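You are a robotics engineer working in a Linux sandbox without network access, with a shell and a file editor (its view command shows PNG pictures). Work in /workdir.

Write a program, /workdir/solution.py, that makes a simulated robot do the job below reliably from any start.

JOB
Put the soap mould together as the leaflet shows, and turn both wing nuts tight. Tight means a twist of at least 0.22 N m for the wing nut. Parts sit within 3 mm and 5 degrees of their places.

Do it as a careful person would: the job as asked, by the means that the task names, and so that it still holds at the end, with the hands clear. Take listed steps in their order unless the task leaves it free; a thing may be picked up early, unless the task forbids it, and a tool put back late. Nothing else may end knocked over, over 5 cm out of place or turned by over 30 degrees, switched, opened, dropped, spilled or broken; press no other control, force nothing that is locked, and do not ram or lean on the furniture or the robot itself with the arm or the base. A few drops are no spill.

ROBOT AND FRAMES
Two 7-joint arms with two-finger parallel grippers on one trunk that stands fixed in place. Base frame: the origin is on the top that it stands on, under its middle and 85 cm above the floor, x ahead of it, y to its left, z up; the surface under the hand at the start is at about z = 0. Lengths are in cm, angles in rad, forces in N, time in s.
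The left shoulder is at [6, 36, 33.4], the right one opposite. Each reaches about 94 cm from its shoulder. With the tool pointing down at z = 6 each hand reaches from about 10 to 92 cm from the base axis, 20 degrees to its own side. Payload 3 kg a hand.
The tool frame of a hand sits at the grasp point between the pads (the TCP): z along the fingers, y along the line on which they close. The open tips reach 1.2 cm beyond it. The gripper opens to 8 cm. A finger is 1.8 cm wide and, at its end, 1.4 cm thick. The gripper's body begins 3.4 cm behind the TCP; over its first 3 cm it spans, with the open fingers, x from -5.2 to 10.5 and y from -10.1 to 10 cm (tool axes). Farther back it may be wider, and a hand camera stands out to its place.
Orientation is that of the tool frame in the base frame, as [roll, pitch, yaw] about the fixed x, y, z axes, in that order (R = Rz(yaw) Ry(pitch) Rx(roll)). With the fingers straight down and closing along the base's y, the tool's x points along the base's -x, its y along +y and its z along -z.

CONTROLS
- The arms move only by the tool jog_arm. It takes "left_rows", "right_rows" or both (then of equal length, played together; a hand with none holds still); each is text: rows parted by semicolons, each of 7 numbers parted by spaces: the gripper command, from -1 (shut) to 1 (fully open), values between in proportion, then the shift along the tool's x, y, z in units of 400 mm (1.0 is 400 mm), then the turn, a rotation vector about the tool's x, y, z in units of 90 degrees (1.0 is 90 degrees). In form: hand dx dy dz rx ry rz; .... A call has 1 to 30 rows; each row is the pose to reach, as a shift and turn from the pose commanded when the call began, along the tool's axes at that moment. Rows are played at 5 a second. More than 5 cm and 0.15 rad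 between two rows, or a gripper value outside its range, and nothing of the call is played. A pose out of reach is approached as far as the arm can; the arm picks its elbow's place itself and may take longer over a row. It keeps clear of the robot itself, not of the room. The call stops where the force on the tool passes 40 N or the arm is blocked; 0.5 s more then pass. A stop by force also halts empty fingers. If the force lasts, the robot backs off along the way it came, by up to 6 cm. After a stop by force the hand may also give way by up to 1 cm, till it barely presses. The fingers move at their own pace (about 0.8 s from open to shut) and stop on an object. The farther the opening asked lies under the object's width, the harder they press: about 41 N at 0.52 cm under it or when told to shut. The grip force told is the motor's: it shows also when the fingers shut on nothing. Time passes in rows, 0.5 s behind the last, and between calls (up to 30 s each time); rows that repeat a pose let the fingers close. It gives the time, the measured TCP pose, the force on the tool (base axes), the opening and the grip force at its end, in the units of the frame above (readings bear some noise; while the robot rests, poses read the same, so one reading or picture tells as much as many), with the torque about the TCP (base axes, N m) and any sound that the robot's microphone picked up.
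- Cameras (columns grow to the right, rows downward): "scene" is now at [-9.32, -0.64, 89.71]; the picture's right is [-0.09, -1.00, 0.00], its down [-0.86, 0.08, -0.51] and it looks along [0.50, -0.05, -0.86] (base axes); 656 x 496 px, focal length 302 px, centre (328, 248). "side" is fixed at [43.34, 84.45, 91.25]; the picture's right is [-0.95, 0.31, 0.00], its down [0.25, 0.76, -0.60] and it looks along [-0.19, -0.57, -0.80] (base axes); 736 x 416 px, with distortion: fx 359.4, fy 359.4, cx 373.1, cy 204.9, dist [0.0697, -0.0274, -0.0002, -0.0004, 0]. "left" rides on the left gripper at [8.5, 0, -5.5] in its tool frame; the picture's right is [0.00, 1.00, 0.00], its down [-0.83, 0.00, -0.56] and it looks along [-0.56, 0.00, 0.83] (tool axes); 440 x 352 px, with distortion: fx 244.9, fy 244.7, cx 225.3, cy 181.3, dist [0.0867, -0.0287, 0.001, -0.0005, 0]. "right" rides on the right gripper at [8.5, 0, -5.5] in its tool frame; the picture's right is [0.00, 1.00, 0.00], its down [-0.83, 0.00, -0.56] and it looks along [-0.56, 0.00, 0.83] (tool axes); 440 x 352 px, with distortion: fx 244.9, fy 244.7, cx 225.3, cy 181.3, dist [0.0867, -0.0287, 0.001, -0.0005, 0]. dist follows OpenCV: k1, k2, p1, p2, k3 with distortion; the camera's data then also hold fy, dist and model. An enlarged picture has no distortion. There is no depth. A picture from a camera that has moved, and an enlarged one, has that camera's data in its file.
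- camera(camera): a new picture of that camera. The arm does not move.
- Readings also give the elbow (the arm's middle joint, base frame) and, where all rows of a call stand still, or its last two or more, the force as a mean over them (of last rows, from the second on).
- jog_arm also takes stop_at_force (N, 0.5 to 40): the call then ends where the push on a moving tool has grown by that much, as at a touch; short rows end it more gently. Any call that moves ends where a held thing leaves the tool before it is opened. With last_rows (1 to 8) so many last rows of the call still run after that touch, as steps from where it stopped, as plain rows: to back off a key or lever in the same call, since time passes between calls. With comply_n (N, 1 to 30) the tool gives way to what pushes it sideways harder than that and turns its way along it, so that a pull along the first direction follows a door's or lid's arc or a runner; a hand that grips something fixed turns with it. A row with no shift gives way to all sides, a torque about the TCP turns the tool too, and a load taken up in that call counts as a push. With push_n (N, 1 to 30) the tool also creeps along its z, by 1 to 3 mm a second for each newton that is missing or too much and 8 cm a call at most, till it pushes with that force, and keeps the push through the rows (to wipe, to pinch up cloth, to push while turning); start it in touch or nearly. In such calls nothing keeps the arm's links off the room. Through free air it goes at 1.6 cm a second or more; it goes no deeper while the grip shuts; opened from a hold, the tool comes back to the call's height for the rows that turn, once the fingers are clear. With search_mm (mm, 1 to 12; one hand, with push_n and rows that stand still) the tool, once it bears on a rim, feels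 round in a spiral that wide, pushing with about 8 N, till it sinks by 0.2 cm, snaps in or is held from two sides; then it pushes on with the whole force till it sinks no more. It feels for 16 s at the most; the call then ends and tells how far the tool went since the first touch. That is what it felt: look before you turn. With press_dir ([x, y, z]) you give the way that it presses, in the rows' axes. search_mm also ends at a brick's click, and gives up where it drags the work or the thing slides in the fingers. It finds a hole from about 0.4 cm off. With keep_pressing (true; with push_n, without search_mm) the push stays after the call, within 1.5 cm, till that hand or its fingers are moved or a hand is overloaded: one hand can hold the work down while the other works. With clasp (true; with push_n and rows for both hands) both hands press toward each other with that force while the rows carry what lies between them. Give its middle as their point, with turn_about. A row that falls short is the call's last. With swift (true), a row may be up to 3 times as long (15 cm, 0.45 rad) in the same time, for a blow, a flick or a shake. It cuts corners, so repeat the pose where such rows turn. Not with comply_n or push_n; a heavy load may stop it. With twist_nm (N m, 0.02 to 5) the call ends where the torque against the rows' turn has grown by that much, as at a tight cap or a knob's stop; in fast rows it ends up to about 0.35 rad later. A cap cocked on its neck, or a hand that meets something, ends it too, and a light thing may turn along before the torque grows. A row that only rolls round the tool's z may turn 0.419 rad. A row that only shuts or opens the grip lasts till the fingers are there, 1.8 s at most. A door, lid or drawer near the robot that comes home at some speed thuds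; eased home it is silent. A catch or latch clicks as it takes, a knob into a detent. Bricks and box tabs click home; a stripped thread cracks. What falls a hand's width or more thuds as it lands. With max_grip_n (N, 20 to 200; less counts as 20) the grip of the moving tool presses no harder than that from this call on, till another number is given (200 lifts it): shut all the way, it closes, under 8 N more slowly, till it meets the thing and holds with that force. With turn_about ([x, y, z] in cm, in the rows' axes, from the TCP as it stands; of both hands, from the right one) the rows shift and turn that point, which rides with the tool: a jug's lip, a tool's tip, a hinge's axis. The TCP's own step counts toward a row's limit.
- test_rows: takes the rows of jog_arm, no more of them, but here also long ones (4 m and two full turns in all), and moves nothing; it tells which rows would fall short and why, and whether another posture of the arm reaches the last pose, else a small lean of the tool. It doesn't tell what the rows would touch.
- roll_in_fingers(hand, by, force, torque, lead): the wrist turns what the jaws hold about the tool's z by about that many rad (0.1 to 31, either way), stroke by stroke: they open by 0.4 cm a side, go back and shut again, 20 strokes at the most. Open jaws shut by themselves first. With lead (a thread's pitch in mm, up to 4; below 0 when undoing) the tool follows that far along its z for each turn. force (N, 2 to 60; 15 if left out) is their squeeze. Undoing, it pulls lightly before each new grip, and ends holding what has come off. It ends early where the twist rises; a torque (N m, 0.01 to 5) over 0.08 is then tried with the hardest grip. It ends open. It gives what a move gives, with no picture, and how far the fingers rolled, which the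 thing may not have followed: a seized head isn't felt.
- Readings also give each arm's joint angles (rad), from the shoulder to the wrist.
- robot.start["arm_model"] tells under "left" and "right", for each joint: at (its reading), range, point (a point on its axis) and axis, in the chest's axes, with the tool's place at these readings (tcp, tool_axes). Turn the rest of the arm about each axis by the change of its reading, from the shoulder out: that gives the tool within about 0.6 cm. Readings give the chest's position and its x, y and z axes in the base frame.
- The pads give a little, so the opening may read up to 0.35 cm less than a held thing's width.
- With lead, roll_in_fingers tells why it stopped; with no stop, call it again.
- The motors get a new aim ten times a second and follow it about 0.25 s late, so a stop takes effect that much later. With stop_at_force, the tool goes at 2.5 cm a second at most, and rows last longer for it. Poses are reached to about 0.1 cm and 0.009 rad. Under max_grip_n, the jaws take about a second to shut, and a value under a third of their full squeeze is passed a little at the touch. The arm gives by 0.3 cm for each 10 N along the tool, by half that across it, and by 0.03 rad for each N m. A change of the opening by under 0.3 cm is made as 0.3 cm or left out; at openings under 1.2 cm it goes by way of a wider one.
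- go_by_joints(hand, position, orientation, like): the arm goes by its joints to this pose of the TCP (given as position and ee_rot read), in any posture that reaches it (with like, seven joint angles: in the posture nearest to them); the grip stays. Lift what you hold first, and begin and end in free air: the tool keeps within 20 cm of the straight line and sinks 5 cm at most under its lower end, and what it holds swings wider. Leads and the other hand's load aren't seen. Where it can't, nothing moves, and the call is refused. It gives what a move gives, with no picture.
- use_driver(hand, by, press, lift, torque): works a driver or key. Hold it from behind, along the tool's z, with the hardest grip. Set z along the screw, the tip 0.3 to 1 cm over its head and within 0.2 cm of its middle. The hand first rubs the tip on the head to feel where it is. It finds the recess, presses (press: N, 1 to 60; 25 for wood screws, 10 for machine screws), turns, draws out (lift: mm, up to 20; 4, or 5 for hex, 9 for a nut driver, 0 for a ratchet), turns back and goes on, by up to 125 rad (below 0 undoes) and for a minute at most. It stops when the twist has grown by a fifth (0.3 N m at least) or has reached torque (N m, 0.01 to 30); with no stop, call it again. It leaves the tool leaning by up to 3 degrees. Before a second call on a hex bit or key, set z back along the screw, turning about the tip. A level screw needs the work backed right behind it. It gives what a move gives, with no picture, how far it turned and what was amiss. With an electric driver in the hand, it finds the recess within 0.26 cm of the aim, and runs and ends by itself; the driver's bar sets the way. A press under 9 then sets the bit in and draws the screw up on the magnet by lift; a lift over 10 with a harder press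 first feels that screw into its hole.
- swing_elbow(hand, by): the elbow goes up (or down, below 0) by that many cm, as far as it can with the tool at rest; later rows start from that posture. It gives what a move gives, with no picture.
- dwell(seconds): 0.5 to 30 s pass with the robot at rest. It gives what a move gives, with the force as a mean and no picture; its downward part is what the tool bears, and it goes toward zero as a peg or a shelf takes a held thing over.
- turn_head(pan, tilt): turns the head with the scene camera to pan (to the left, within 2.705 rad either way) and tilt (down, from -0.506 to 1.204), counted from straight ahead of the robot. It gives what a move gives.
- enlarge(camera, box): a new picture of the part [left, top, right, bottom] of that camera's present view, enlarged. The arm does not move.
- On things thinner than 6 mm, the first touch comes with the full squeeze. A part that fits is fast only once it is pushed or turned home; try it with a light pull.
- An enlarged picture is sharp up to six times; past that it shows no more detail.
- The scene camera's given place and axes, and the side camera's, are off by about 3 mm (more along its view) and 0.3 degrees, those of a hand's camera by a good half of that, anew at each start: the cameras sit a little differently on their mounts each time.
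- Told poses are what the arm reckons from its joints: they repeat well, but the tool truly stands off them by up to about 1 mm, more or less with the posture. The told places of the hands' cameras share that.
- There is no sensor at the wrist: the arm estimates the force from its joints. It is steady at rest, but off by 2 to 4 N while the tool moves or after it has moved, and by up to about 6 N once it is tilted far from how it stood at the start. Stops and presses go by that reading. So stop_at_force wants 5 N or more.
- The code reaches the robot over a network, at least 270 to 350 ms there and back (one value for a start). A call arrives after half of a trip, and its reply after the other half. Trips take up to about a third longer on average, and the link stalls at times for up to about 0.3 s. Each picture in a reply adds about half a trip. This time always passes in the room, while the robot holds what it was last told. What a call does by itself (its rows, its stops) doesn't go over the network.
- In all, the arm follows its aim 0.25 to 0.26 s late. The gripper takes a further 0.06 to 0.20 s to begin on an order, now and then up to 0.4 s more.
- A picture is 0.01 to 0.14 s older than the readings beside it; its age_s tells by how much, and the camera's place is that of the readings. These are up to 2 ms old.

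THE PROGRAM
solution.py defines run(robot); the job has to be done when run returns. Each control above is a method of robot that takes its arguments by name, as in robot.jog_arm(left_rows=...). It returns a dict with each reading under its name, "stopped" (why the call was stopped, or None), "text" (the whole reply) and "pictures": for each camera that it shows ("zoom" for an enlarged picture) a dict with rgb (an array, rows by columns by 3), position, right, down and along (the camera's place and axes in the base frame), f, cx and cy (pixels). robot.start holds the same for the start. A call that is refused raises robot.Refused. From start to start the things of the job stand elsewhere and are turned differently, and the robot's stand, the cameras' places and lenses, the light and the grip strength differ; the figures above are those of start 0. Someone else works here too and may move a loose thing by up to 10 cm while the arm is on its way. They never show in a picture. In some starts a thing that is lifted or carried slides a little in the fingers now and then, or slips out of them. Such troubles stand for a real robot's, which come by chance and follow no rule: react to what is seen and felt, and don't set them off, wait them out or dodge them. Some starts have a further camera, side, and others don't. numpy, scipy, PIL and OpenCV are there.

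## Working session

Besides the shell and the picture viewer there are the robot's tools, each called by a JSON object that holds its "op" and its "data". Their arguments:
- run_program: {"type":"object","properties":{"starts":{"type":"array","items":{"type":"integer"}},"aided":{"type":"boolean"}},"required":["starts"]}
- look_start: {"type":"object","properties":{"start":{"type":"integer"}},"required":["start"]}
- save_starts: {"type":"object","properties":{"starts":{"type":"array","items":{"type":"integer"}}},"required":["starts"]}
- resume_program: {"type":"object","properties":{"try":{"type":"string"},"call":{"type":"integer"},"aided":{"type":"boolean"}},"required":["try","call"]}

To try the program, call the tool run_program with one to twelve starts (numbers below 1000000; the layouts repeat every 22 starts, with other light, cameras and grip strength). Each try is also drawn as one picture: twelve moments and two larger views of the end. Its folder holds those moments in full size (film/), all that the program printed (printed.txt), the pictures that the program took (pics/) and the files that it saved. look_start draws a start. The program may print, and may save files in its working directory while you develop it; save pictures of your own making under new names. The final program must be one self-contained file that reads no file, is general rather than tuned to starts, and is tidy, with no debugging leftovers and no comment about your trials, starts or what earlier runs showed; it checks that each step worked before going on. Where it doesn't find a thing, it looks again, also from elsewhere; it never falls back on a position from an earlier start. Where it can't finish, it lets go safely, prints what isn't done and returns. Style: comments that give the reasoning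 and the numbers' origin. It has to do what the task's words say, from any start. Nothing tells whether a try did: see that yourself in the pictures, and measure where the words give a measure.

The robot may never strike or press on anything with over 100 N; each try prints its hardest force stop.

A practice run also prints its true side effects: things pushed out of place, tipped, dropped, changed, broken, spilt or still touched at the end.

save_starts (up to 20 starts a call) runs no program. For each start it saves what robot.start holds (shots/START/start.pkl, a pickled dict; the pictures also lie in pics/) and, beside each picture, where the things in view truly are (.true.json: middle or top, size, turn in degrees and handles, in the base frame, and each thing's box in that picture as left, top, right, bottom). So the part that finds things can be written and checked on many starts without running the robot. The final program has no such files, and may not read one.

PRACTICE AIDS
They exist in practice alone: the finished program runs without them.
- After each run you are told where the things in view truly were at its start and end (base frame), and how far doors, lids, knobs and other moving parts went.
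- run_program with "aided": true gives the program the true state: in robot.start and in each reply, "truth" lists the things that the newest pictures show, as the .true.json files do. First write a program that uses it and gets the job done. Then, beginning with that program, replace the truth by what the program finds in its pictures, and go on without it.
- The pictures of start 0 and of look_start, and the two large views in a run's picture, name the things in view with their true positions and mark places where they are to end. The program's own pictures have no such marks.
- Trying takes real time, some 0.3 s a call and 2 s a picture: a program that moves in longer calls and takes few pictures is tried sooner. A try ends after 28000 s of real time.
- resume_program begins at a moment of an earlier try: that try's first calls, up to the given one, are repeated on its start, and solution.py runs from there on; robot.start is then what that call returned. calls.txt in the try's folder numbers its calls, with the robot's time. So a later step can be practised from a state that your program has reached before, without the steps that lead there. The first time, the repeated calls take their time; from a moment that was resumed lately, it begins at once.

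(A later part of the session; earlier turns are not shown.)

View /workdir/runs/052_start181/film.png

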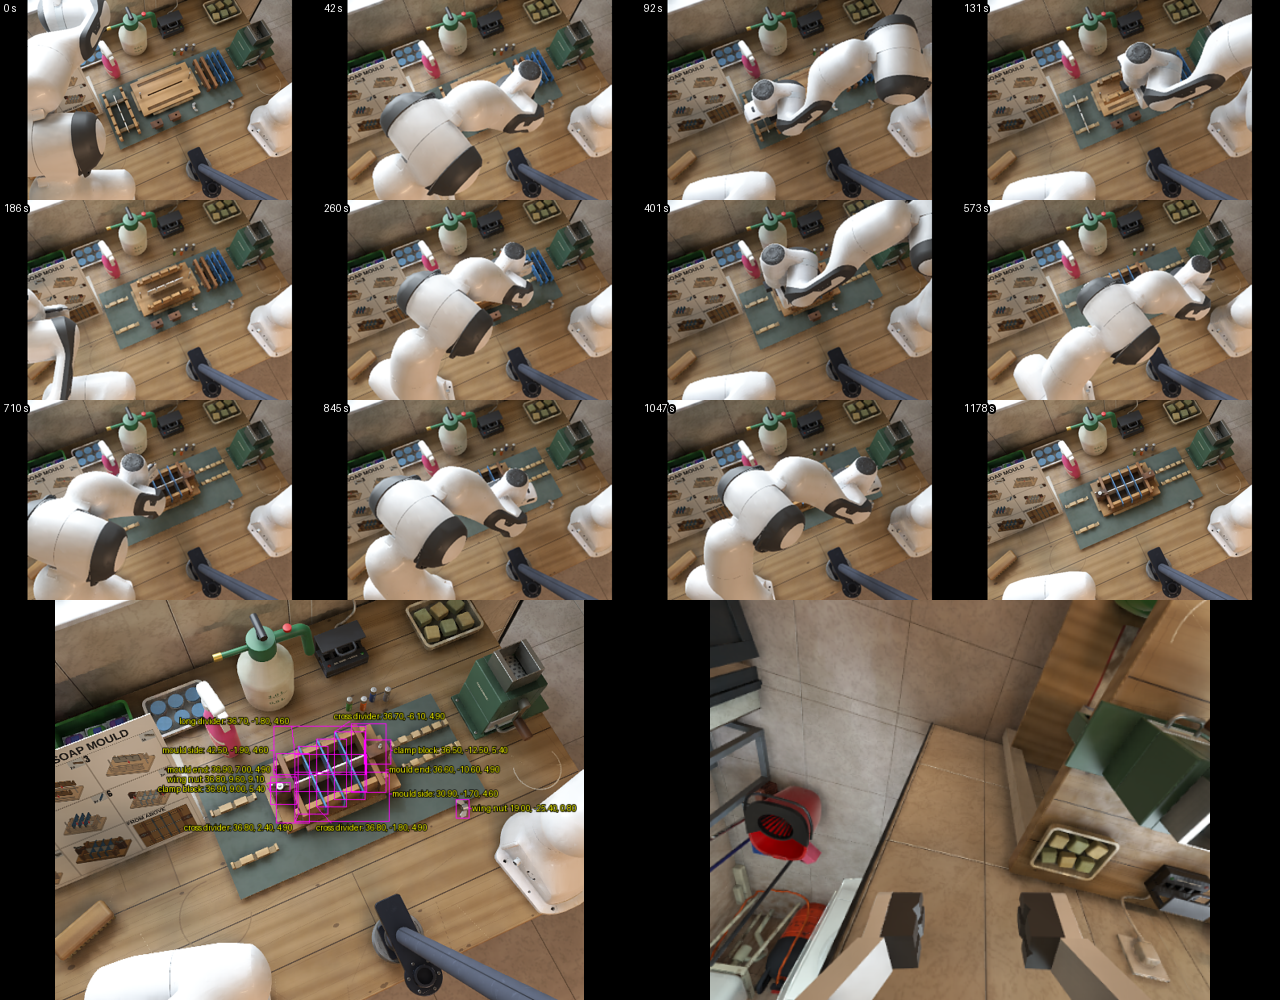

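```bash
cd /workdir && cat dev/src/50_arm.py; sed -n '380,470p' runs/052_start181/calls.txt | cut -c1-170
```

```text
# ----------------------------------------------------------------------------
# Moving an arm
# ----------------------------------------------------------------------------

# The first joint stays turned a little inward, so that the shoulder's bulges point away from the bench.
PARKED = np.array([0.3, -0.65, -1.0, 2.1, -0.55, 1.4, -0.8])
# Moves by the joints are fast, and a touch on the way could pass 100 N. The arm's model is good
# to 0.6 cm and the joints lag unevenly by about as much, so such a move keeps this far off all things.
MARGIN = 1.5


class Setback(Exception):
    """A step did not work out; the job goes on from a fresh look."""


class Stuck(Setback):
    """No way on is known, and only a better look could bring one up."""


class Arm:
    """One arm, its gripper and its camera."""

    def __init__(self, robot, side, readings, bench):
        self.robot, self.side, self.readings, self.bench = robot, side, readings, bench
        self.chain = Chain(robot.start, side)
        self.other = None
        # The pose it is making for, and those at which something went wrong, with how much that tells against them.
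        self.errand, self.mishaps = None, []
        # Rows count from the commanded pose, which no reading gives.
        self.aim = self.pose
        self.opening = float(np.clip(self.width, 0, 8))
        # The part in the fingers, how it was taken, and its pose in the tool's frame.
        self.held, self.grasp, self.hold = None, None, None
        # How the camera truly sits against where it is said to be, and how it sees the base's wood.
        self.mount, self.wood = np.eye(4), None
        x, y, _ = self.chain.shoulder
        # Its foot and column, with the 1.5 cm that the robot keeps clear of itself.
        self.column = np.array([box((x - 17, x), (y - 10, y + 10), (0, 10)),
                                *post(x, y, 9.3, 10), *post(x, y, 8.3, 42)])
        bench.stand = np.concatenate([bench.stand, self.column])
        self.parked = np.concatenate([self.chain.limbs(PARKED, 1.5)[0], self.chain.forward(PARKED)[0] @ hand_boxes(8)])

    def read(self, name):
        return np.array(self.readings[f"{self.side}_{name}"], float)

    @property
    def pose(self):
        return pose(self.read("position"), Rotation.from_euler("xyz", self.read("ee_rot")).as_matrix())

    @property
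    def joints(self):
        return self.read("joint angles")

    @property
    def roll(self):
        """How far the last joint has turned the hand about its fingers, from the middle of its range."""
        return (self.joints[6] - self.chain.mid[6]) * np.sign(self.chain.axes[6] @ self.chain.tool[:3, 2])

    @property
    def width(self):
        return float(self.read("gripper_width"))

    # Room

    def boxes(self):
        """The hand and what it holds, in the tool's frame."""
        hand = hand_boxes(self.width)
        return np.concatenate([hand, self.hold @ self.held.shape.boxes]) if self.held else hand

    def obstacles(self):
        """What the hand has to keep off. The other arm counts as it stands now."""
        other = self.other
        return np.concatenate([self.bench.boxes((self.held, other.held)),
                               other.chain.limbs(other.joints, 1.5)[0], other.pose @ other.boxes()])

    def forearm_gaps(self, joints):
        """The gaps between the forearm and each of the bench's things and of the other arm's column."""
        fixed = self.bench.boxes((self.held, self.other.held))
        not_own = ~(fixed[:, None] == self.column).all((2, 3)).any(1)
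        return clearance(self.chain.limbs(joints)[:, 4:], fixed[not_own], MARGIN + 1, singly=True)

    def above(self, tool, least):
        """A pose at least so far above this one, and little more, at which the hand is in free air."""
        poses = np.array([lifted(tool, height) for height in least + np.arange(12)])
        gaps = clearance(poses[:, None] @ self.boxes(), self.obstacles(), MARGIN, singly=True)
        # A tall thing stays as near at every height; that is no reason to stay near the low ones, too.
        return poses[((gaps - gaps.max(0)).min(1) - 0.08 * np.arange(12)).argmax()]

    def posture(self, target, near=None, below=None):
        """The best joint angles for a pose and what they cost, or (None, inf).

        With `below`, the arm has to get from there to that second pose as well.
        """
        joints = self.chain.postures(target)
        if not len(joints):
            return None, np.inf

        def strain(joints):
            room = self.forearm_gaps(joints).min(1)
            return np.where(room > 0.2, self.chain.strain(joints) + 0.5 * np.maximum(0, 2 - room), np.inf)

        cost = strain(joints)
        if below is not None:
            lower, arrived = self.chain.solve(below, joints, hold_third=True)
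            arrived &= (self.chain.room(lower) > 0.12) & (np.abs(lower - joints).max(1) < 1)
            cost = np.where(arrived, np.maximum(cost, strain(lower)), np.inf)
        if near is not None:
            cost += 0.1 * np.abs(joints - near).sum(1)
        return (joints[cost.argmin()], cost.min()) if cost.min() < np.inf else (None, np.inf)

    def approach(self, goal, near=None):
        """The same for coming down to a pose past the other arm. Where that went wrong before, it costs more."""
        room = clearance(np.array([lifted(goal, height) @ HAND for height in (0, 4, 8)]), self.other.parked).min()
        joints, cost = self.posture(lifted(goal, 7), near, goal) if room > 0.5 else (None, np.inf)
        return joints, cost + max(0, 2 - room) + sum(
            weight for failed, weight in self.mishaps if np.less(gap(failed, goal), (4, 0.4)).all())

    # Straight moves

    def play(self, poses, **options):
        """One call of jog_arm through these tool poses; returns why it stopped, if it did."""
        steps = [step_of(inv(self.aim) @ row) / np.repeat([40, np.pi / 2], 3) for row in poses]
        rows = "; ".join(" ".join(f"{n:.5f}" for n in (self.opening / 4 - 1, *step)) for step in steps)
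        reply = self.robot.jog_arm(**{f"{self.side}_rows": rows}, **options)
        self.readings.update(reply)
        distance, angle = gap(poses[-1], self.pose)
        if reply["stopped"] or "push_n" in options or distance > 0.6 or angle > 0.1:
            way = poses[-1][:3, 3] - self.aim[:3, 3]
            if "row's line" in str(reply["stopped"]) and np.linalg.norm(way) > 0.05:
                share = (self.pose[:3, 3] - self.aim[:3, 3]) @ way / (way @ way)
                self.aim = between(self.aim, poses[-1], share)
            else:
                self.aim = self.pose
            if not reply["stopped"] and "push_n" not in options:
                return "the arm fell short"
        else:
            self.aim = poses[-1]
        return reply["stopped"]

    def line(self, target, stride=3.0, **options):
        """Straight to a pose. A row may be 5 cm and 0.15 rad long."""
        start = self.aim
        distance, angle = gap(start, target)
        count = int(max(1, np.ceil(distance / stride), np.ceil(angle / 0.12)))
        poses = [between(start, target, (k + 1) / count) for k in range(count)] + [target]
        for first in range(0, len(poses), 30):
            stopped = self.play(poses[first:first + 30], **options)
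            if stopped:
                return stopped
        return None

    def grip(self, opening):
        self.opening = float(np.clip(opening, 0, 8))
        self.play([self.aim] * 2)

    # Moves by the joints

    def route(self, target, joints, refused=(), wary=False):
        """Stops on a clear way to a posture, or None. Between stops the joints turn evenly.

        `refused` lists the legs, as pairs of postures, that the robot would not go.
        A wary way keeps what the hand holds from over the PITS.
        """
        boxes, obstacles = self.boxes(), self.obstacles()
        Stop = collections.namedtuple("Stop", "tool joints")

        def gaps(path):
            tools = self.chain.forward(path)[0][:, None]
            found = [clearance(tools @ boxes, obstacles, MARGIN + 1, singly=True), self.forearm_gaps(path)]
            if wary:
                found.append(clearance(tools @ box(*[(0, 0.1)] * 3), self.bench.frame @ PITS, MARGIN + 1, singly=True))
            return np.concatenate(found, 1)

        def sweep(tools, others):
            """About how far the hand's rim, 10 cm out, goes from each of some poses to the others."""
            return np.linalg.norm((tools - others) * (7, 7, 7, 1), axis=(-2, -1))

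        ends = np.array([self.joints, joints])
        end_tools, end_gaps, verdicts = self.chain.forward(ends)[0], gaps(ends), {}

        def keeps_off(path):
            """Only a thing that is within the margin at an end may be so on the way, and only near that end."""
            away = sweep(self.chain.forward(path)[0][:, None], end_tools)
            return (gaps(path) > np.minimum(MARGIN, (end_gaps - 0.3 + 0.1 * away[..., None]).min(1))).all()

        def clear(a, b):
            key = np.r_[a.joints, b.joints].tobytes()
            if key not in verdicts:
                path = np.linspace(a.joints, b.joints, 13)
                tools = self.chain.forward(path)[0]
                places, steps = tools[:, :3, 3], 12 * sweep(tools[1:], tools[:-1]).max() / MARGIN
                # The robot itself refuses a way that sinks by 5 cm or strays by 20.
                verdicts[key] = (
                    min(places[0, 2], places[-1, 2]) - places[:, 2].min() < 4
                    and np.linalg.norm(places - np.linspace(places[0], places[-1], 13), axis=1).max() < 18
                    and all(np.abs(np.subtract(leg, (a.joints, b.joints))).max() > 0.15 for leg in refused)
                    and keeps_off(path) and (steps < 12 or keeps_off(np.linspace(a.joints, b.joints, int(steps) + 2))))
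            return verdicts[key]

        def stop_at(position, like):
            """The tool turned as it is in a posture, but at another place."""
            moved = pose(position, self.chain.forward(like)[0][0, :3, :3])
            (found,), (arrived,) = self.chain.solve(moved, like)
            good = arrived and np.abs(found - like).max() < 1.2 and self.chain.room(found) > 0.1
            return [Stop(moved, found)] if good else []

        def way_on(way, move, like):
            return [way + [stop] for stop in stop_at(way[-1].tool[:3, 3] + move, like) if clear(way[-1], stop)]

        def plain_ways(end):
            """Ways out of an end that don't turn the hand: upward, or toward the open middle."""
            inward = OPEN_AIR - end.tool[:3, 3]
            moves = [4 * Z, 10 * Z, 22 * Z, 0.4 * inward, inward] + [10 * unit(inward * mask) for mask in (X, Y, X + Y)]
            return [way for move in moves if np.linalg.norm(move) > 3 for way in way_on([end], move, end.joints)]

        def random_ways(ways, far_end):
            """Out of a tight corner: a step any way from any stop, turning a little toward the far end."""
            return [new for way in chance.choices(ways, k=16) for new in way_on(
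                way, 0.2 * (OPEN_AIR - way[-1].tool[:3, 3]) + [chance.gauss(0, 5) for _ in range(3)],
                way[-1].joints + chance.random() ** 2 * (far_end.joints - way[-1].joints) / 2)]

        def length(way):
            return sum(6 + gap(a.tool, b.tool)[0] for a, b in zip(way, way[1:]))

        start, goal, chance = Stop(self.pose, self.joints), Stop(target, joints), random.Random(len(refused))
        exits, entries, tried = [[start]], [[goal]], set()
        for attempt in range(3 if wary else 12):
            # Joints swing the hand in an arc; more legs hold it nearer to the straight line.
            links = sorted((a + b + 8 * legs, k, m, legs) for (k, a), (m, b), legs in itertools.product(
                enumerate(map(length, exits)), enumerate(map(length, entries)), (1, 2, 3) if attempt else (1,))
                if (k, m, legs) not in tried)
            for _, k, m, legs in links[:250] if attempt < 2 else chance.sample(links, min(len(links), 60)):
                tried.add((k, m, legs))
                first, last = exits[k][-1], entries[m][-1]
                middle = [stop for share in np.arange(1, legs) / legs for stop in stop_at(
                    (first.tool + share * (last.tool - first.tool))[:3, 3],
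                    first.joints + share * (last.joints - first.joints))]
                if all(clear(a, b) for a, b in zip([first] + middle, middle + [last])):
                    return exits[k][1:] + middle + entries[m][::-1]
            exits += random_ways(exits, goal) if attempt else plain_ways(start)
            entries += random_ways(entries, start) if attempt else plain_ways(goal)
        return None

    def travel(self, target, joints=None):
        """Through free air to a pose."""
        if joints is None:
            joints = self.posture(target, self.joints)[0]
        refused, small_load = [], self.held and not self.held.is_board
        while joints is not None and len(refused) < 6:
            stops = small_load and self.route(target, joints, refused, wary=True) or self.route(target, joints, refused)
            if not stops:
                break
            for stop, like in stops:
                try:
                    reply = self.robot.go_by_joints(
                        hand=self.side, position=stop[:3, 3].tolist(), like=like.tolist(),
                        orientation=Rotation.from_matrix(stop[:3, :3]).as_euler("xyz").tolist())
                except self.robot.Refused:
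                    refused.append((self.joints, like))
                    break
                self.readings.update(reply)
                self.aim = stop
                if reply["stopped"] or gap(stop, self.pose)[0] > 1:
                    self.aim = self.pose
                    raise Setback(f"the {self.side} arm was stopped on its way: {reply['stopped']}")
            else:
                return
        raise Setback(f"the {self.side} arm has no clear way")

    def hover(self, goal, height):
        """Through free air to some height over a pose, in a posture that can go down to it."""
        target, self.errand = self.above(goal, height), goal
        joints, _ = self.posture(target, self.joints, goal)
        if joints is None:
            raise Setback(f"the {self.side} arm does not reach there")
        self.travel(target, joints)

    def park(self):
        """Out to its own side, high over the table and out of the other arm's way."""
        if np.abs(self.joints - PARKED).max() > 0.1:
            self.travel(self.chain.forward(PARKED)[0][0], PARKED)


380 701.0 s jog_arm
381 704.1 s jog_arm
382 705.5 s jog_arm
383 707.1 s jog_arm
384 710.0 s jog_arm
385 711.4 s jog_arm
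386 714.4 s jog_arm
387 715.9 s jog_arm
388 717.5 s jog_arm
389 720.3 s jog_arm
390 722.0 s jog_arm
391 725.0 s jog_arm
392 726.5 s jog_arm
393 728.2 s jog_arm
394 731.0 s jog_arm
395 732.6 s jog_arm
396 735.2 s jog_arm
397 736.6 s jog_arm
398 740.6 s jog_arm
399 742.1 s jog_arm
400 743.8 s jog_arm
401 745.5 s jog_arm
402 745.8 s enlarge
403 754.9 s jog_arm
404 757.3 s go_by_joints
405 757.6 s enlarge
406 759.0 s jog_arm
407 760.5 s jog_arm
408 767.9 s jog_arm
409 769.9 s go_by_joints
410 771.2 s go_by_joints
411 772.7 s go_by_joints
412 774.0 s go_by_joints
413 775.5 s go_by_joints
414 777.2 s jog_arm
415 784.6 s jog_arm
416 786.3 s go_by_joints
417 788.0 s go_by_joints
418 789.9 s go_by_joints
419 791.6 s go_by_joints
420 793.4 s go_by_joints
421 801.4 s jog_arm
422 803.6 s go_by_joints
423 805.4 s go_by_joints
424 807.1 s go_by_joints
425 809.0 s go_by_joints
426 810.4 s go_by_joints
427 812.1 s jog_arm
428 819.7 s jog_arm
429 821.7 s go_by_joints
430 823.5 s go_by_joints
431 825.8 s go_by_joints
432 827.2 s go_by_joints
433 828.7 s go_by_joints
434 830.5 s jog_arm
435 838.0 s jog_arm
436 839.8 s go_by_joints
437 841.4 s go_by_joints
438 843.1 s go_by_joints
439 845.1 s go_by_joints
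440 847.1 s go_by_joints
441 855.1 s jog_arm
442 857.1 s go_by_joints
443 858.9 s go_by_joints
444 860.4 s go_by_joints
445 861.9 s go_by_joints
446 863.9 s go_by_joints
447 865.7 s jog_arm
448 873.1 s jog_arm
449 875.0 s go_by_joints
450 876.8 s go_by_joints
451 878.5 s go_by_joints
452 880.1 s go_by_joints
453 881.5 s go_by_joints
454 883.2 s jog_arm
455 890.8 s jog_arm
456 892.4 s go_by_joints
457 893.8 s go_by_joints
458 895.3 s go_by_joints
459 896.7 s go_by_joints
460 898.3 s go_by_joints
461 900.0 s jog_arm
462 907.7 s jog_arm
463 909.4 s go_by_joints
464 910.7 s go_by_joints
465 912.1 s go_by_joints
466 913.6 s go_by_joints
467 915.0 s go_by_joints
468 916.8 s jog_arm
469 924.4 s jog_arm
470 926.0 s go_by_joints
```

```bash
cd /workdir && cat dev/src/55_eyes.py dev/src/60_plans.py
```

```text
# ----------------------------------------------------------------------------
# Looking
# ----------------------------------------------------------------------------

def zoom(arm, cut):
    return arm.robot.enlarge(camera=arm.side, box=np.round(cut).astype(int).tolist())["pictures"]["zoom"]


def as_picture(arm, shot):
    return Picture(shot, arm.mount, arm.pose @ hand_boxes(arm.width)[:6], arm.wood)


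def snap(arm, points=None):
    """A picture of the arm's camera, enlarged so that it just takes in the points."""
    lens = arm.robot.start["pictures"][arm.side]
    size = np.array(lens["rgb"].shape[1::-1], float)
    middle, half = size / 2, size / 2
    if points is not None:
        local = carry(inv(arm.pose @ CAMERA), points)
        pixels = np.clip(lens["f"] * local[:, :2] / np.maximum(local[:, 2:], 1) + (lens["cx"], lens["cy"]), 0, size)
        half = size / 2 * max((np.ptp(pixels, axis=0) / size).max(), 1 / 6)  # sharp up to six times
        middle = np.clip((pixels.min(0) + pixels.max(0)) / 2, half, size - half)
    return as_picture(arm, zoom(arm, np.r_[middle - half, middle + half]))


def mosaic(arm):
    """The camera's whole view at twice its detail, put together from four enlarged pictures."""
    lens = arm.robot.start["pictures"][arm.side]
    size = np.array(lens["rgb"].shape[1::-1])
    whole = {"rgb": np.zeros((*2 * size[::-1], 3), np.uint8), **{name: 2 * lens[name] for name in ("f", "cx", "cy")}}
    for corner in itertools.product((0, 0.48), repeat=2):
        tile = zoom(arm, np.r_[size * corner, size * np.add(corner, 0.52)])
        ratio = whole["f"] / tile["f"]
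        origin = [whole[name] - 0.5 - ratio * (tile[name] - 0.5) for name in ("cx", "cy")]
        cv2.warpAffine(np.ascontiguousarray(tile["rgb"]), np.c_[ratio * np.eye(2), origin], (2 * size).tolist(),
                       whole["rgb"], cv2.INTER_LINEAR, cv2.BORDER_TRANSPARENT)
    return as_picture(arm, {**tile, **whole})


def around(point, radius):
    return point + radius * np.r_[np.eye(3), -np.eye(3)]


def go_look(arm, point, radius, unlike=(), yaw=None):
    """Brings the camera to a thing of that radius, to see it from another side than the eyes `unlike`."""
    arm.other.park()
    distance = 16 + radius  # the fingers, 10 cm ahead of the camera, stay well clear of it
    leeway = min(0.4, 0.7 - radius / distance)
    options = []
    for heading, tilt, aside in itertools.product(
            np.arange(12) * 30 * DEG if yaw is None else [yaw], (0, 17 * DEG, 34 * DEG), (0, -leeway, leeway)):
        tool = from_above((0, 0, 0), heading, tilt)
        # The point lies a little above the picture's middle, clear of the fingers.
        tool[:3, 3] = point - carry(tool @ CAMERA, distance * unit(np.array([aside, -0.1, 1])))
        eye = carry(tool, CAMERA[:3, 3])
        parted = min([np.arccos(np.clip(unit(eye - point) @ unit(seen - point), -1, 1)) for seen in unlike] + [9])
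        cost = 3 * max(0, 40 * DEG - parted) + 0.2 * abs(aside) + tilt ** 2 + 0.1 * gap(tool, arm.aim)[1]
        options.append((cost, tool, eye))
    tools = np.array([tool for _, tool, _ in options])
    room = clearance(tools[:, None] @ arm.boxes(), arm.obstacles())
    ranked = []
    for (cost, tool, eye), free in zip(options, room):
        if free > 2:
            hidden = sum(shape.hides(carry(inv(where), around(point, 0.8)), carry(inv(where), eye)).mean()
                         for shape, where in arm.bench.hiders()[1:]
                         if np.linalg.norm(carry(where, shape.middle) - point) > 1.5)
            ranked.append((cost + 2 * hidden + 0.3 * (4 - free), tool))
    ranked.sort(key=lambda option: option[0])
    best = (np.inf, None, None)
    for cost, tool in ranked:
        if cost + 0.3 > best[0]:
            break
        joints, strain = arm.posture(tool, arm.joints)
        if cost + strain < best[0] and arm.route(tool, joints):
            best = (cost + strain, tool, joints)
    if best[1] is None:
        raise Setback(f"the {arm.side} camera cannot get there")
    arm.travel(*best[1:])


def close_ups(arms, point, radius, unlike=()):
    """Two pictures of a place from different sides, by the first arm that gets there; or None."""
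    for arm in arms:
        pictures = []
        try:
            for _ in range(2):
                go_look(arm, point, radius, [*unlike, *(picture.eye for picture in pictures)])
                pictures.append(snap(arm, around(point, radius + 1.5)))
            return pictures
        except Setback:
            continue
    return None


def overlook(arm, eye, yaw=0.0):
    """Brings the camera to a place, looking straight down."""
    arm.other.park()
    tool = from_above((0, 0, 0), yaw, np.arcsin(-CAMERA[0, 2]))
    tool[:3, 3] = eye - carry(tool, CAMERA[:3, 3])
    arm.travel(tool)


def calibrate(arm, earlier=()):
    """Measures the base, and how the camera sits on the hand, by looking from three sides."""
    bench, pictures = arm.bench, list(earlier)
    for yaw in (0, -90 * DEG, 90 * DEG, 45 * DEG, -45 * DEG):
        if len(pictures) < 3 + len(earlier):
            try:
                go_look(arm, carry(bench.frame, BASE_TOP * Z), 14, yaw=yaw)
            except Setback:
                continue
            pictures.append(snap(arm, carry(bench.frame, BASE.corners * (1.15, 1.1, 0.3))))
    if len(pictures) < 2:
        raise Setback(f"the {arm.side} camera does not get a view of the base")
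    bench.frame, arm.mount = fit_base(bench.frame, pictures, bench.hiders()[1:])
    for picture in pictures:
        picture.camera = picture.told @ arm.mount
    arm.wood = np.median([wood_hue(picture, bench.frame) for picture in pictures], 0)


# ----------------------------------------------------------------------------
# Choosing how to take a part
# ----------------------------------------------------------------------------

# tool: the tool's pose in the part's frame. firm: whether the hold stands the push into a seat.
# under: the side of the part that has to be on the floor as the fingers close, if that matters.
# sure: whether the part stays as it lies when they close, or may turn between them.
Grasp = collections.namedtuple("Grasp", "tool width cost firm under sure", defaults=(0, 0, True, 0 * Z, True))
Plan = collections.namedtuple("Plan", "arm part grasp target cost")
# Costs are in no unit: about 1 for each thing that is a little tight or awkward.
STOPOVER = 2  # the cost of setting a part down and taking it up again
AWKWARD = 9  # a way into the seat that costs more is weighed against a stopover
STEEPEST = 1.8  # a hand leans by 60 degrees at the most


def opening_for(width):
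    """4 mm to spare on each side. Under 1.2 cm the jaws would go by way of a wider opening."""
    return max(width + 0.8, 1.25)


@functools.cache
def grasps(kind):
    """The ways to hold a kind of part."""
    shape, found = SHAPES[kind], []
    (length, thickness, height), all_round = shape.high - shape.low, range(-180, 180, 10)

    def add(point, closing, straight, width, tilts, cost=0.0, pads=((0, 0),), firm=True, under=0 * Z):
        """Fingers along `straight`, or tilted about the line of closing. `point` lies at one of
        `pads`, which are places on the pad: along the tool's x and z."""
        for tilt, side, (aside, ahead) in itertools.product(tilts, (1, -1), pads):
            tool = tool_pose(point, side * closing, carry(turn(closing, tilt * DEG), straight))
            found.append(Grasp(tool @ shift(-aside, 0, -ahead), width, cost + abs(aside) + ahead ** 2, firm, under))

    if kind == "wing nut":
        # The wings' tips give a hold that leaves the hole free, however the nut lies.
        add((0, 0, 1.8), X, -Z, 4.1, all_round,
            pads=list(itertools.product((0, -0.35, 0.35, -0.7, 0.7), (0.15, 0.45, 0.7))))
        # Once it has rolled, the lower tip is 4 mm over the floor. Only level fingers get down to
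        # that, and they catch it with the lowest corner of a pad.
        for roll, way in itertools.product((NUT_ROLL, -NUT_ROLL), (1, -1)):
            level, down = carry(turn(Z, roll), [X, way * Y])
            add(1.87 * Z + 0.4 * down, level, down, 4.05, range(-50, 51, 10), 1,
                [(0, 0.9), (0.45, 0.95), (-0.45, 0.95), (0.66, 0.96), (-0.66, 0.96)], firm=False, under=down)
        # Upside down it stands on its wings' tips, which only the very ends of the pads get down to.
        add((0, 0, 1.8), X, Z, 4.1, range(-50, 51, 10), 1,
            [(0, 1.1), (0.45, 1.1), (-0.45, 1.1), (0.75, 1.1), (-0.75, 1.1)], firm=False)
        # To move it only: across the hub, or with one finger under the hub and one between the wings.
        add((0, 0, 0.6), Y, -Z, 1.6, all_round, 1, [(0, 0.7), (0, 0.95)], firm=False)
        add((0, 0, 0.73), Z, Y, 1.46, all_round, 1, [(0, ahead) for ahead in (0.5, 0.8, 1.05, 1.25, 1.45)], firm=False)
    elif kind == "clamp block":
        for level, (closing, width) in itertools.product((1.1, 2.7, 4.5), ((Y, 2.6), (X, 3.6))):
            add((0, 0, level), closing, -Z, width, all_round, pads=((0, 0), (0, 0.6), (0, 1.1)))
        add((0.65, 0, 4.9), X, -Z, 4.9, all_round, 0.3, pads=((0, 0), (0, 0.4)))
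    else:
        # The pads lie between the notches: on a whole tooth, and in the mould within a cell
        # or, half off the board's end, outside the sides.
        places = (2.1, 6.4) if kind in ("side", "long divider") else (2.7, 3.3, 7.55)
        for place, way in itertools.product(places, (1, -1)):
            cost = 0.15 * place + (place > 7)
            for depth in (0.35, 0.05):
                add((way * place, 0, height - depth), Y, -Z, thickness, range(-45, 46, 15), cost + 0.35 - depth)
            add((way * place, 0, 0.35), Y, Z, thickness, range(-45, 46, 15), cost)
            for face in (1, -1):
                # A flat board is taken by its edges, with the tips short of what it lies on.
                add((way * place, face * (thickness / 2 - 1.3), height / 2), Z, face * Y, height, [0], cost,
                    [(0, ahead) for ahead in (0, 0.3, 0.85) if ahead < thickness - 0.3])
        if kind in ("end", "cross divider"):
            # Their tops are plain: only an end in the camera's view tells if they slide in the fingers.
            ends = [(length / 2, 0, height), (-length / 2, 0, height)]
            for k, grasp in enumerate(found):
                local = carry(inv(grasp.tool @ CAMERA), ends)
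                found[k] = grasp._replace(cost=grasp.cost + 3 * (np.abs(local[:, 1] / local[:, 2]).min() > 0.6))
    hands = np.array([grasp.tool @ hand_boxes(opening_for(grasp.width)) for grasp in found])
    return [grasp for grasp, room in zip(found, clearance(hands, shape.boxes)) if room > 0.1]


def nips(part):
    """Holds on whatever of a block or a nut the fingers get round, for where its grasps have no room."""
    points = carry(part.pose, np.r_[part.shape.points, part.shape.spots])
    foot, found = np.r_[part.middle[:2], points[:, 2].min()], []
    # The lowest edge of the tips is beside the part's middle, from just off the floor to over a rack's bar.
    places = list(itertools.product(np.arange(-8, 9) * 0.3, [0], (0.1, 0.6, 1.1, 1.6)))
    for heading, tilt in itertools.product(np.arange(48) * 7.5 * DEG, np.arange(-30, 61, 10) * DEG):
        tools = np.array([from_above(point, heading, tilt) for point in foot + carry(turn(Z, heading), places)])
        tools = tools @ shift(0.9 * np.sign(tilt), 0, -1.2)
        x, y, z = ((points - tools[:, None, :3, 3]) @ tools[0, :3, :3]).transpose(2, 0, 1)
        # How far each point lies inside the outline of the pads, at the end of their way down and on it.
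        depths = [np.minimum(0.9 - np.abs(x - height * tools[0, 2, 0]), 1.2 - z + height * tools[0, 2, 2])
                  for height in (0, 0.7, 1.4)]
        (low, high), (inner_low, inner_high) = (
            (np.where(inside, y, 9).min(1), np.where(inside, y, -9).max(1))
            for inside in (np.max(depths, 0) > -0.15, depths[0] > 0.15))
        # A part that widens toward the pads' rim would be squeezed out.
        flare, bite = np.maximum(high - inner_high, inner_low - low), depths[0].max(1)
        for k in np.flatnonzero((flare < 0.45) & (bite > 0.3) & (high - low < 7)):
            found.append(Grasp(inv(part.pose) @ tools[k] @ shift(y=(low[k] + high[k]) / 2), round(high[k] - low[k], 1),
                               8 * flare[k] + 3 * (0.9 - bite[k]), firm=False, sure=False))
    return found


def crowding(obstacles, tools, widths):
    """What it costs to come down to these tool poses with open fingers; inf where the hand would touch."""
    opened = {width: hand_boxes(opening_for(width)) for width in set(widths)}
    hands = np.array(tools)[:, None] @ np.array([opened[width] for width in widths])
    fingers, body = np.full((2, len(hands)), 2.0)
    for height in (0, 1.5, 3, 5):
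        free = (fingers > 0.04) & (body > 0.3)
        for room, boxes in ((fingers, hands[free, :6]), (body, hands[free, 6:])):
            room[free] = np.minimum(room[free], clearance(lifted(boxes, height), obstacles, 2))
    cost = 3 * np.maximum(0, 0.5 - fingers) + np.maximum(0, 1.5 - body)
    return np.where((fingers > 0.04) & (body > 0.3), cost, np.inf)


def slant(tool, where):
    """How far a tool in a part's frame is from pointing down, in units of 35 degrees: the tilt of its camera."""
    return np.arccos(np.clip(-(where[..., 2, :3] * tool[..., :3, 2]).sum(-1), -1, 1)) / (35 * DEG)


def suits(grasp, where):
    """Whether a part at some pose lies as a grasp needs it to, within 14 degrees."""
    return -where[2, :3] @ grasp.under >= 0.97 * grasp.under @ grasp.under


def ways_to_hold(bench, part, where, choice=None):
    """The grasps for which there is room with a part at some pose, the cheapest first, with their costs."""
    choice = [grasp for grasp in (grasps(part.kind) if choice is None else choice)
              if suits(grasp, where) and slant(grasp.tool, where) < 2]
    if not choice:
        return []
    costs = crowding(bench.boxes((part,)), [where @ grasp.tool for grasp in choice], [grasp.width for grasp in choice])
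    costs += [grasp.cost + 0.5 * slant(grasp.tool, where) for grasp in choice]
    return [(costs[k], choice[k]) for k in costs.argsort() if costs[k] < np.inf]


def cheapest(plans):
    return min(filter(None, plans), key=lambda plan: plan.cost, default=None)


def plan_move(arms, part, targets, steepest, choice=None):
    """The easiest way for one arm to take a part to one of `targets`, pairs of cost and pose; or None."""
    bench, ways = arms[0].bench, ways_to_hold(arms[0].bench, part, part.pose, choice)
    if not ways or not targets:
        return None
    obstacles, reaches = bench.boxes((part,)), {}
    tools, poses = np.array([grasp.tool for _, grasp in ways]), np.array([where for _, where in targets])
    slants = slant(tools[:, None], poses)
    # The loose holds on a nut will do to set it on the floor, but not on its stud.
    allowed = (slants < steepest) & np.logical_or.outer([grasp.firm for _, grasp in ways], poses[:, 2, 3] < BASE_TOP)
< truncated lines 269-308 >
...of them each settles in."""
    if kind == "clamp block":
        ways = [(turn(axis, 90 * DEG), 0, 0) for axis in (0 * X, X, -X, -Y)]
    else:
        # Let go up to 30 degrees off upright, a nut rocks onto its foot: it topples only from 43 on.
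        ways = [(turn(X, lean * 10 * DEG) @ turn(Z, roll), (lean / 1.8) ** 2, -lean)
                for roll in (0, NUT_ROLL, -NUT_ROLL) for lean in range(-3, 4)]
        # From up to 116 degrees it falls back onto its side. At 123 it rests on its hub's rim and its wings' tips.
        ways += [(turn(axis, lean * DEG) @ turn(Z, roll), cost, step) for axis in (X, -X) for lean, roll, cost, step in
                 ((90, NUT_ROLL, 0, 0), (90, -NUT_ROLL, 0, 0), (90, 0, 1, -1), (105, 0, 2, -2),
                  (123, 0, 1, 0), (140, 0, 3, -1))]
    poses, costs, steps = map(np.array, zip(*ways))
    poses = poses @ pose(-SHAPES[kind].middle)
    poses[:, 2, 3] -= [carry(where, SHAPES[kind].corners)[:, 2].min() for where in poses]
    return poses, costs, np.arange(len(ways)) + steps


def bearings(tools):
    """The heading, in twelfths of a turn, and the tilt, in tens of degrees, of tools that close level."""
    return (np.round(np.arctan2(-tools[:, 0, 1], tools[:, 1, 1]) / (30 * DEG)).astype(int) % 12,
            np.round(np.arctan2(tools[:, 2, 0], -tools[:, 2, 2]) / (10 * DEG)).astype(int))


@functools.cache
def rough_reach(arm, point, heading, tilt):
    return arm.approach(from_above(point, heading * 30 * DEG, tilt * 10 * DEG))[1]


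def stopovers(arms, part, seat):
    """Poses in which to set a block or a nut down, each with the cost of the best way on into the seat.

    The costs are worked out backward from the seat, for hand poses rounded to a lattice.
    """
    bench, held = arms[0].bench, grasps(part.kind)
    obstacles, spots = bench.boxes((part,)), free_spots(bench, part)
    tools, widths, efforts, firm, *_ = map(np.array, zip(*held))
    lies, lie_costs, settles = ways_to_lie(part.kind)

    def holds(poses, obstacles):
        """Which grasps have room at which of these poses, the tools there, and the costs."""
        placed, slants = poses[:, None] @ tools, slant(tools, poses[:, None])
        which, grasp = np.nonzero((np.abs(placed[..., 2, 1]) < 0.1) & (slants < STEEPEST))
        free = crowding(obstacles, placed[which, grasp], widths[grasp]) < np.inf
        which, grasp = which[free], grasp[free]
        return which, grasp, placed[which, grasp], slants[which, grasp] + efforts[grasp] / 2

    # For each arm and grasp: the cost of finishing with the part in that hand.
    finish = np.full((len(arms), len(held)), np.inf)
    _, grasp, placed, costs = holds(np.array([where for _, where in seat_poses(bench, part.kind, seat)]), obstacles)
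    for row, arm in zip(finish, arms):
        point = tuple(placed[:, :3, 3].mean(0).round())
        np.minimum.at(row, grasp, costs + [rough_reach(arm, point, *bearing) for bearing in zip(*bearings(placed))])
    finish[:, ~firm] = np.inf

    # For each arm, spot, yaw of the part and hold on the floor: the cost of having the hand there.
    lie, grasp, placed, costs = holds(lies, box((-40, 40), (-40, 40), (-9, 0))[None])
    headings, tilts = bearings(placed)
    stances, stance = np.unique(np.c_[tilts, np.ceil(4 * placed[:, 2, 3]) / 4], axis=0, return_inverse=True)
    lattice = list(itertools.product(spots, range(12), stances))
    crowded = crowding(obstacles, [from_above(spot + height * Z, heading * 30 * DEG, tilt * 10 * DEG)
                                   for spot, heading, (tilt, height) in lattice], [2] * len(lattice))
    table = np.array([[cost + rough_reach(arm, tuple(spot + 2 * Z), heading, tilt) if cost < np.inf else cost
                       for cost, (spot, heading, (tilt, _)) in zip(crowded, lattice)] for arm in arms])
    hand = table.reshape(len(arms), len(spots), 12, -1)[:, :, (np.arange(12)[:, None] + headings) % 12, stance] + costs
    unsuited = np.where([suits(held[k], lies[m]) for k, m in zip(grasp, lie)], 0, np.inf)

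    # A part that topples in a rack is hard to get at again.
    in_rack = clearance(np.array([pose(spot) @ CUBE.boxes for spot in spots]), bench.frame @ PITS) < 0
    for _ in range(3):  # to stand it up, to lay it where that can be done, and to tip it if it is upside down
        onward = np.full((len(lies), 12, len(spots)), np.inf)
        np.minimum.at(onward, lie, (hand + unsuited + finish[:, None, None, grasp]).min(0).T)
        onward = onward[settles].T + lie_costs + STOPOVER + 2 * in_rack[:, None, None]
        np.minimum.at(finish.T, grasp, (hand + onward[:, :, lie]).min((1, 2)).T)
    return [(onward[k, yaw, m], pose(spots[k]) @ turn(Z, yaw * 30 * DEG) @ lies[m])
            for k, yaw, m in np.argwhere(onward < np.inf)]


def plan_fit(arms, part, seat):
    """Straight into the seat. With a board the hand leans by under 35 degrees, so its camera sees the way in."""
    return plan_move(arms, part, seat_poses(arms[0].bench, part.kind, seat), 1 if part.is_board else STEEPEST)


def settled(part, where):
    """The pose in which a block or a nut comes to rest when it is let go on the floor."""
    lies, _, settles = ways_to_lie(part.kind)
    lie = (lies[:, 2, :3] @ where[2, :3]).argmax()
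    ground = where @ inv(lies[lie])
    return pose(ground[:3, 3]) @ turn(Z, yaw_of(ground)) @ lies[settles[lie]]


def at_rest(bench, part, where):
    """A measured pose, set right if the part lies on the floor: the pictures are up to 3 mm and 5 degrees off."""
    for ideal in [where] if part.is_board else [settled(part, where), where]:
        laid = bench.laid(part.shape, ideal)
        if np.less(gap(laid, where), (0.35, 6 * DEG)).all():
            return laid
    return where


def with_carry(part, targets):
    """Adds the cost of the way to each target: a part is better not carried far."""
    return [(cost + 0.03 * np.linalg.norm(where[:3, 3] - part.middle), where) for cost, where in targets]


def plan_detour(arms, part, seat):
    """To a place from which a block or a nut goes on better, and not to one where it has been. Or None."""
    targets, unwanted = stopovers(arms, part, seat), part.visited + [part.pose]
    for _ in range(8):
        targets = [(cost, where) for cost, where in targets
                   if all(np.greater(gap(where, each), (3, 0.4)).any() for each in unwanted)]
        plan = plan_move(arms, part, with_carry(part, targets), STEEPEST)
        if plan is None:
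            return None
        # The lattice is rough: make sure of the move after this one.
        promised = next(cost for cost, where in targets if np.array_equal(where, plan.target))
        now, part.pose = part.pose, settled(part, plan.target)
        onward = plan_move(arms, part, seat_poses(arms[0].bench, part.kind, seat)
                           + [target for target in targets if target[0] < promised - STOPOVER], STEEPEST)
        part.pose = now
        if onward and onward.cost < promised + 3:
            return plan
        unwanted = [plan.target]
    return None


def plan_rescue(arms, part, seat):
    """To nip a block or a nut anyhow, and set it down in the open with the same side up. Or None."""
    bench, lie = arms[0].bench, settled(part, part.pose)
    in_reach = (nip for _, nip in ways_to_hold(bench, part, part.pose, nips(part))[:2000]
                if any(arm.approach(part.pose @ nip.tool)[1] < np.inf for arm in arms))
    targets = [(cost, bench.laid(part.shape, where @ inv(lie) @ part.pose))
               for cost, where in stopovers(arms, part, seat) if where[2, :3] @ lie[2, :3] > 0.999]
    return plan_move(arms, part, with_carry(part, targets), STEEPEST, list(itertools.islice(in_reach, 80)))


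def handiness(arms, part, where):
    """From 0 to 1: how well hands get at a part that is left on the floor at some pose."""
    bench, poses = arms[0].bench, [where]
    if part.kind == "wing nut" and abs(where[2, 2]) < 0.7:  # on its side, it may roll either way
        level = tool_pose(carry(where, part.shape.middle), Z, where[:3, 2] * (1, 1, 0))
        poses = [level @ turn(Z, roll) @ pose(-part.shape.middle) for roll in (NUT_ROLL, -NUT_ROLL)]
    counts = []
    for where in (bench.laid(part.shape, each) for each in poses):
        tools = np.reshape([where @ grasp.tool for _, grasp in ways_to_hold(bench, part, where)], (-1, 4, 4))
        stances = {(tuple(tool[:3, 3].round()), *bearing) for tool, *bearing in zip(tools, *bearings(tools))}
        ways = {stance[1:] for stance in stances if any(rough_reach(arm, *stance) < 4 for arm in arms)}
        counts.append(min(len(ways), 4))
    return np.sqrt(counts).mean() / 2


def ways_to_catch(arms, part):
    """Plans, as yet without a target, to get the fingers' tips onto a part, or astride a nut's hub."""
    spots = carry(part.pose, part.shape.spots)
    aside = np.linalg.norm((spots - part.middle)[:, :2], axis=1)
    # Fingers flat on a part hold it no better than the board does; a wedged hub, 2 cm across its corners, is safer.
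    holds = [(np.r_[part.middle[:2], spots[aside < aside.min() + 1, 2].max()], 0, 5)]
    holds += [(carry(part.pose, 0.6 * Z), 2, 0)] if part.kind == "wing nut" else []
    # The raised wing of a lying nut gives way by 6 mm.
    obstacles, plans = np.concatenate([arms[0].bench.boxes((part,)), lifted(part.boxes, -0.6)]), []
    for point, width, effort in holds:
        # The lower edge of the tips is 3 mm over the point. Astride, they close across the hub to within 33 degrees.
        tools = np.array([from_above(point + 0.3 * Z, heading * 30 * DEG, tilt * 10 * DEG) @ shift(tilt / 5, 0, -1.2)
                          for heading in range(12) for tilt in range(-4, 5)])
        tools = tools[np.abs(tools[:, :3, 1] @ part.pose[:3, 2]) < 0.55] if width else tools
        costs = crowding(obstacles, tools, [width] * len(tools)) + effort + np.abs(bearings(tools)[1]) / 2
        found = [Plan(arm, part, Grasp(inv(part.pose) @ tool, width), None, cost + arm.approach(tool)[1])
                 for tool, cost in zip(tools, costs) if cost < np.inf for arm in arms]
        plans += sorted((plan for plan in found if plan.cost < np.inf), key=lambda plan: plan.cost)[:16]
    return plans


def plan_drag(arms, part):
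    """For a part that no grasp gets at: how to catch it, and where to draw it, out into the open. Or None."""
    bench, corners, starts, plans = arms[0].bench, carry(part.pose, part.shape.corners), ways_to_catch(arms, part), []
    if not starts:
        return None
    obstacles, bottom = bench.boxes((part,)), corners[:, 2].min()
    tools = np.array([part.pose @ start.grasp.tool for start in starts])
    stances = list(zip(*bearings(tools)))

    def room(move):
        """How far the moved part is from the things that rise above what it lies on."""
        rising = obstacles[:, 2, 3] + np.abs(obstacles[:, 2, :3]).sum(1) > bottom + move[2] + 0.3
        return clearance(pose(move) @ part.boxes, obstacles[rising], 1.5)

    for length, bearing in itertools.product((3, 6, 10), np.arange(12) * 30 * DEG):
        move = carry(turn(Z, bearing), length * X)
        if min(room(share * move) for share in spread(length, 0.7)) < min(room(0 * move), 0.2) - 0.05:
            continue
        crowded = np.max([crowding(obstacles, pose(share * move) @ tools, [start.grasp.width for start in starts])
                          for share in (*spread(length, 2.5), 1)], 0)
        move[2] = min(0, bench.floor(corners + move).min() - bottom)
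        target, end = pose(move) @ part.pose, tuple((part.middle + move + Z).round())
        plan = cheapest(start._replace(target=target, cost=start.cost + more + rough_reach(start.arm, end, *stance))
                        for start, stance, more in zip(starts, stances, crowded) if more < np.inf)
        if plan and plan.cost < np.inf:
            # Best is where it can be taken; next best, on toward the open ground beside the racks.
            to_go = min(np.linalg.norm(carry(bench.frame, (-15, y, 0)) - part.middle - move) for y in (-19, 19))
            been = sum(gap(target, each)[0] < 2 for each in part.visited)
            plans.append(plan._replace(cost=plan.cost + 0.1 * length + 0.3 * to_go + 3 * been
                                       - 2 * room(move) - 12 * handiness(arms, part, target)))
    return cheapest(plans)


def meetings(giver, given, taken):
    """Poses in the air for a part that two hands hold by these grasps, each wrist on its own side."""
    wrists = np.array([carry(grasp.tool, -20 * Z) for grasp in (given, taken)])
    middle = (given.tool[:3, 3] + taken.tool[:3, 3]) / 2
    leftward = unit(wrists[0] - wrists[1]) * np.sign(giver.chain.shoulder[1])
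    upward = np.cross(np.cross(leftward, wrists.mean(0) - middle + (0.1, 0.2, 0.3)), leftward)
    return [shift(x, 0, z) @ turn(Z, yaw * DEG) @ turn(Y, lean * DEG) @ inv(tool_pose(middle, leftward, upward))
            for lean, (x, z), yaw in itertools.product((0, -30), ((33, 26), (38, 36)), (0, 25, -25))]


def plan_handover(arms, part, seat):
    """Two plans for a board or a block: one arm holds it out, the other takes it on into the seat. Or None."""
    bench = arms[0].bench

    def within_reach(arm, where):
        ways = ((cost + arm.approach(where @ grasp.tool)[1], grasp) for cost, grasp in ways_to_hold(bench, part, where))
        return [Plan(arm, part, grasp, where, cost)
                for cost, grasp in itertools.islice((way for way in ways if way[0] < np.inf), 30)]

    pairs = [pair for giver, taker in (arms, arms[::-1]) for pair in itertools.product(
        within_reach(giver, part.pose),
        [plan for _, where in seat_poses(bench, part.kind, seat) for plan in within_reach(taker, where)])]
    for give, receive in sorted(pairs, key=lambda pair: pair[0].cost + pair[1].cost):
        # Each hand comes or goes along its fingers, and the robot keeps 2 cm between them.
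        hands = [plan.grasp.tool @ np.array([shift(z=-back) for back in (0, 3, 6)])[:, None]
                 @ hand_boxes(opening_for(plan.grasp.width) + 1) for plan in (give, receive)]
        if min(clearance(hands[0], hands[1][0]).min(), clearance(hands[1], hands[0][0]).min()) < 2.2:
            continue
        for meeting in meetings(give.arm, give.grasp, receive.grasp):
            arms_there, strain = [], 0
            for plan, hand in zip((give, receive), hands):
                tool = meeting @ plan.grasp.tool
                joints, cost = plan.arm.posture(tool, None, tool @ shift(z=-6))
                strain += cost + 9 * (clearance(meeting @ hand, bench.boxes((part,))).min() < 2)
                if strain > 2:
                    break
                arms_there.append(np.concatenate([plan.arm.chain.limbs(joints)[0], meeting @ hand[0]]))
            else:
                if clearance(*arms_there) > 2.2:
                    return give._replace(target=meeting), receive
    return None
```

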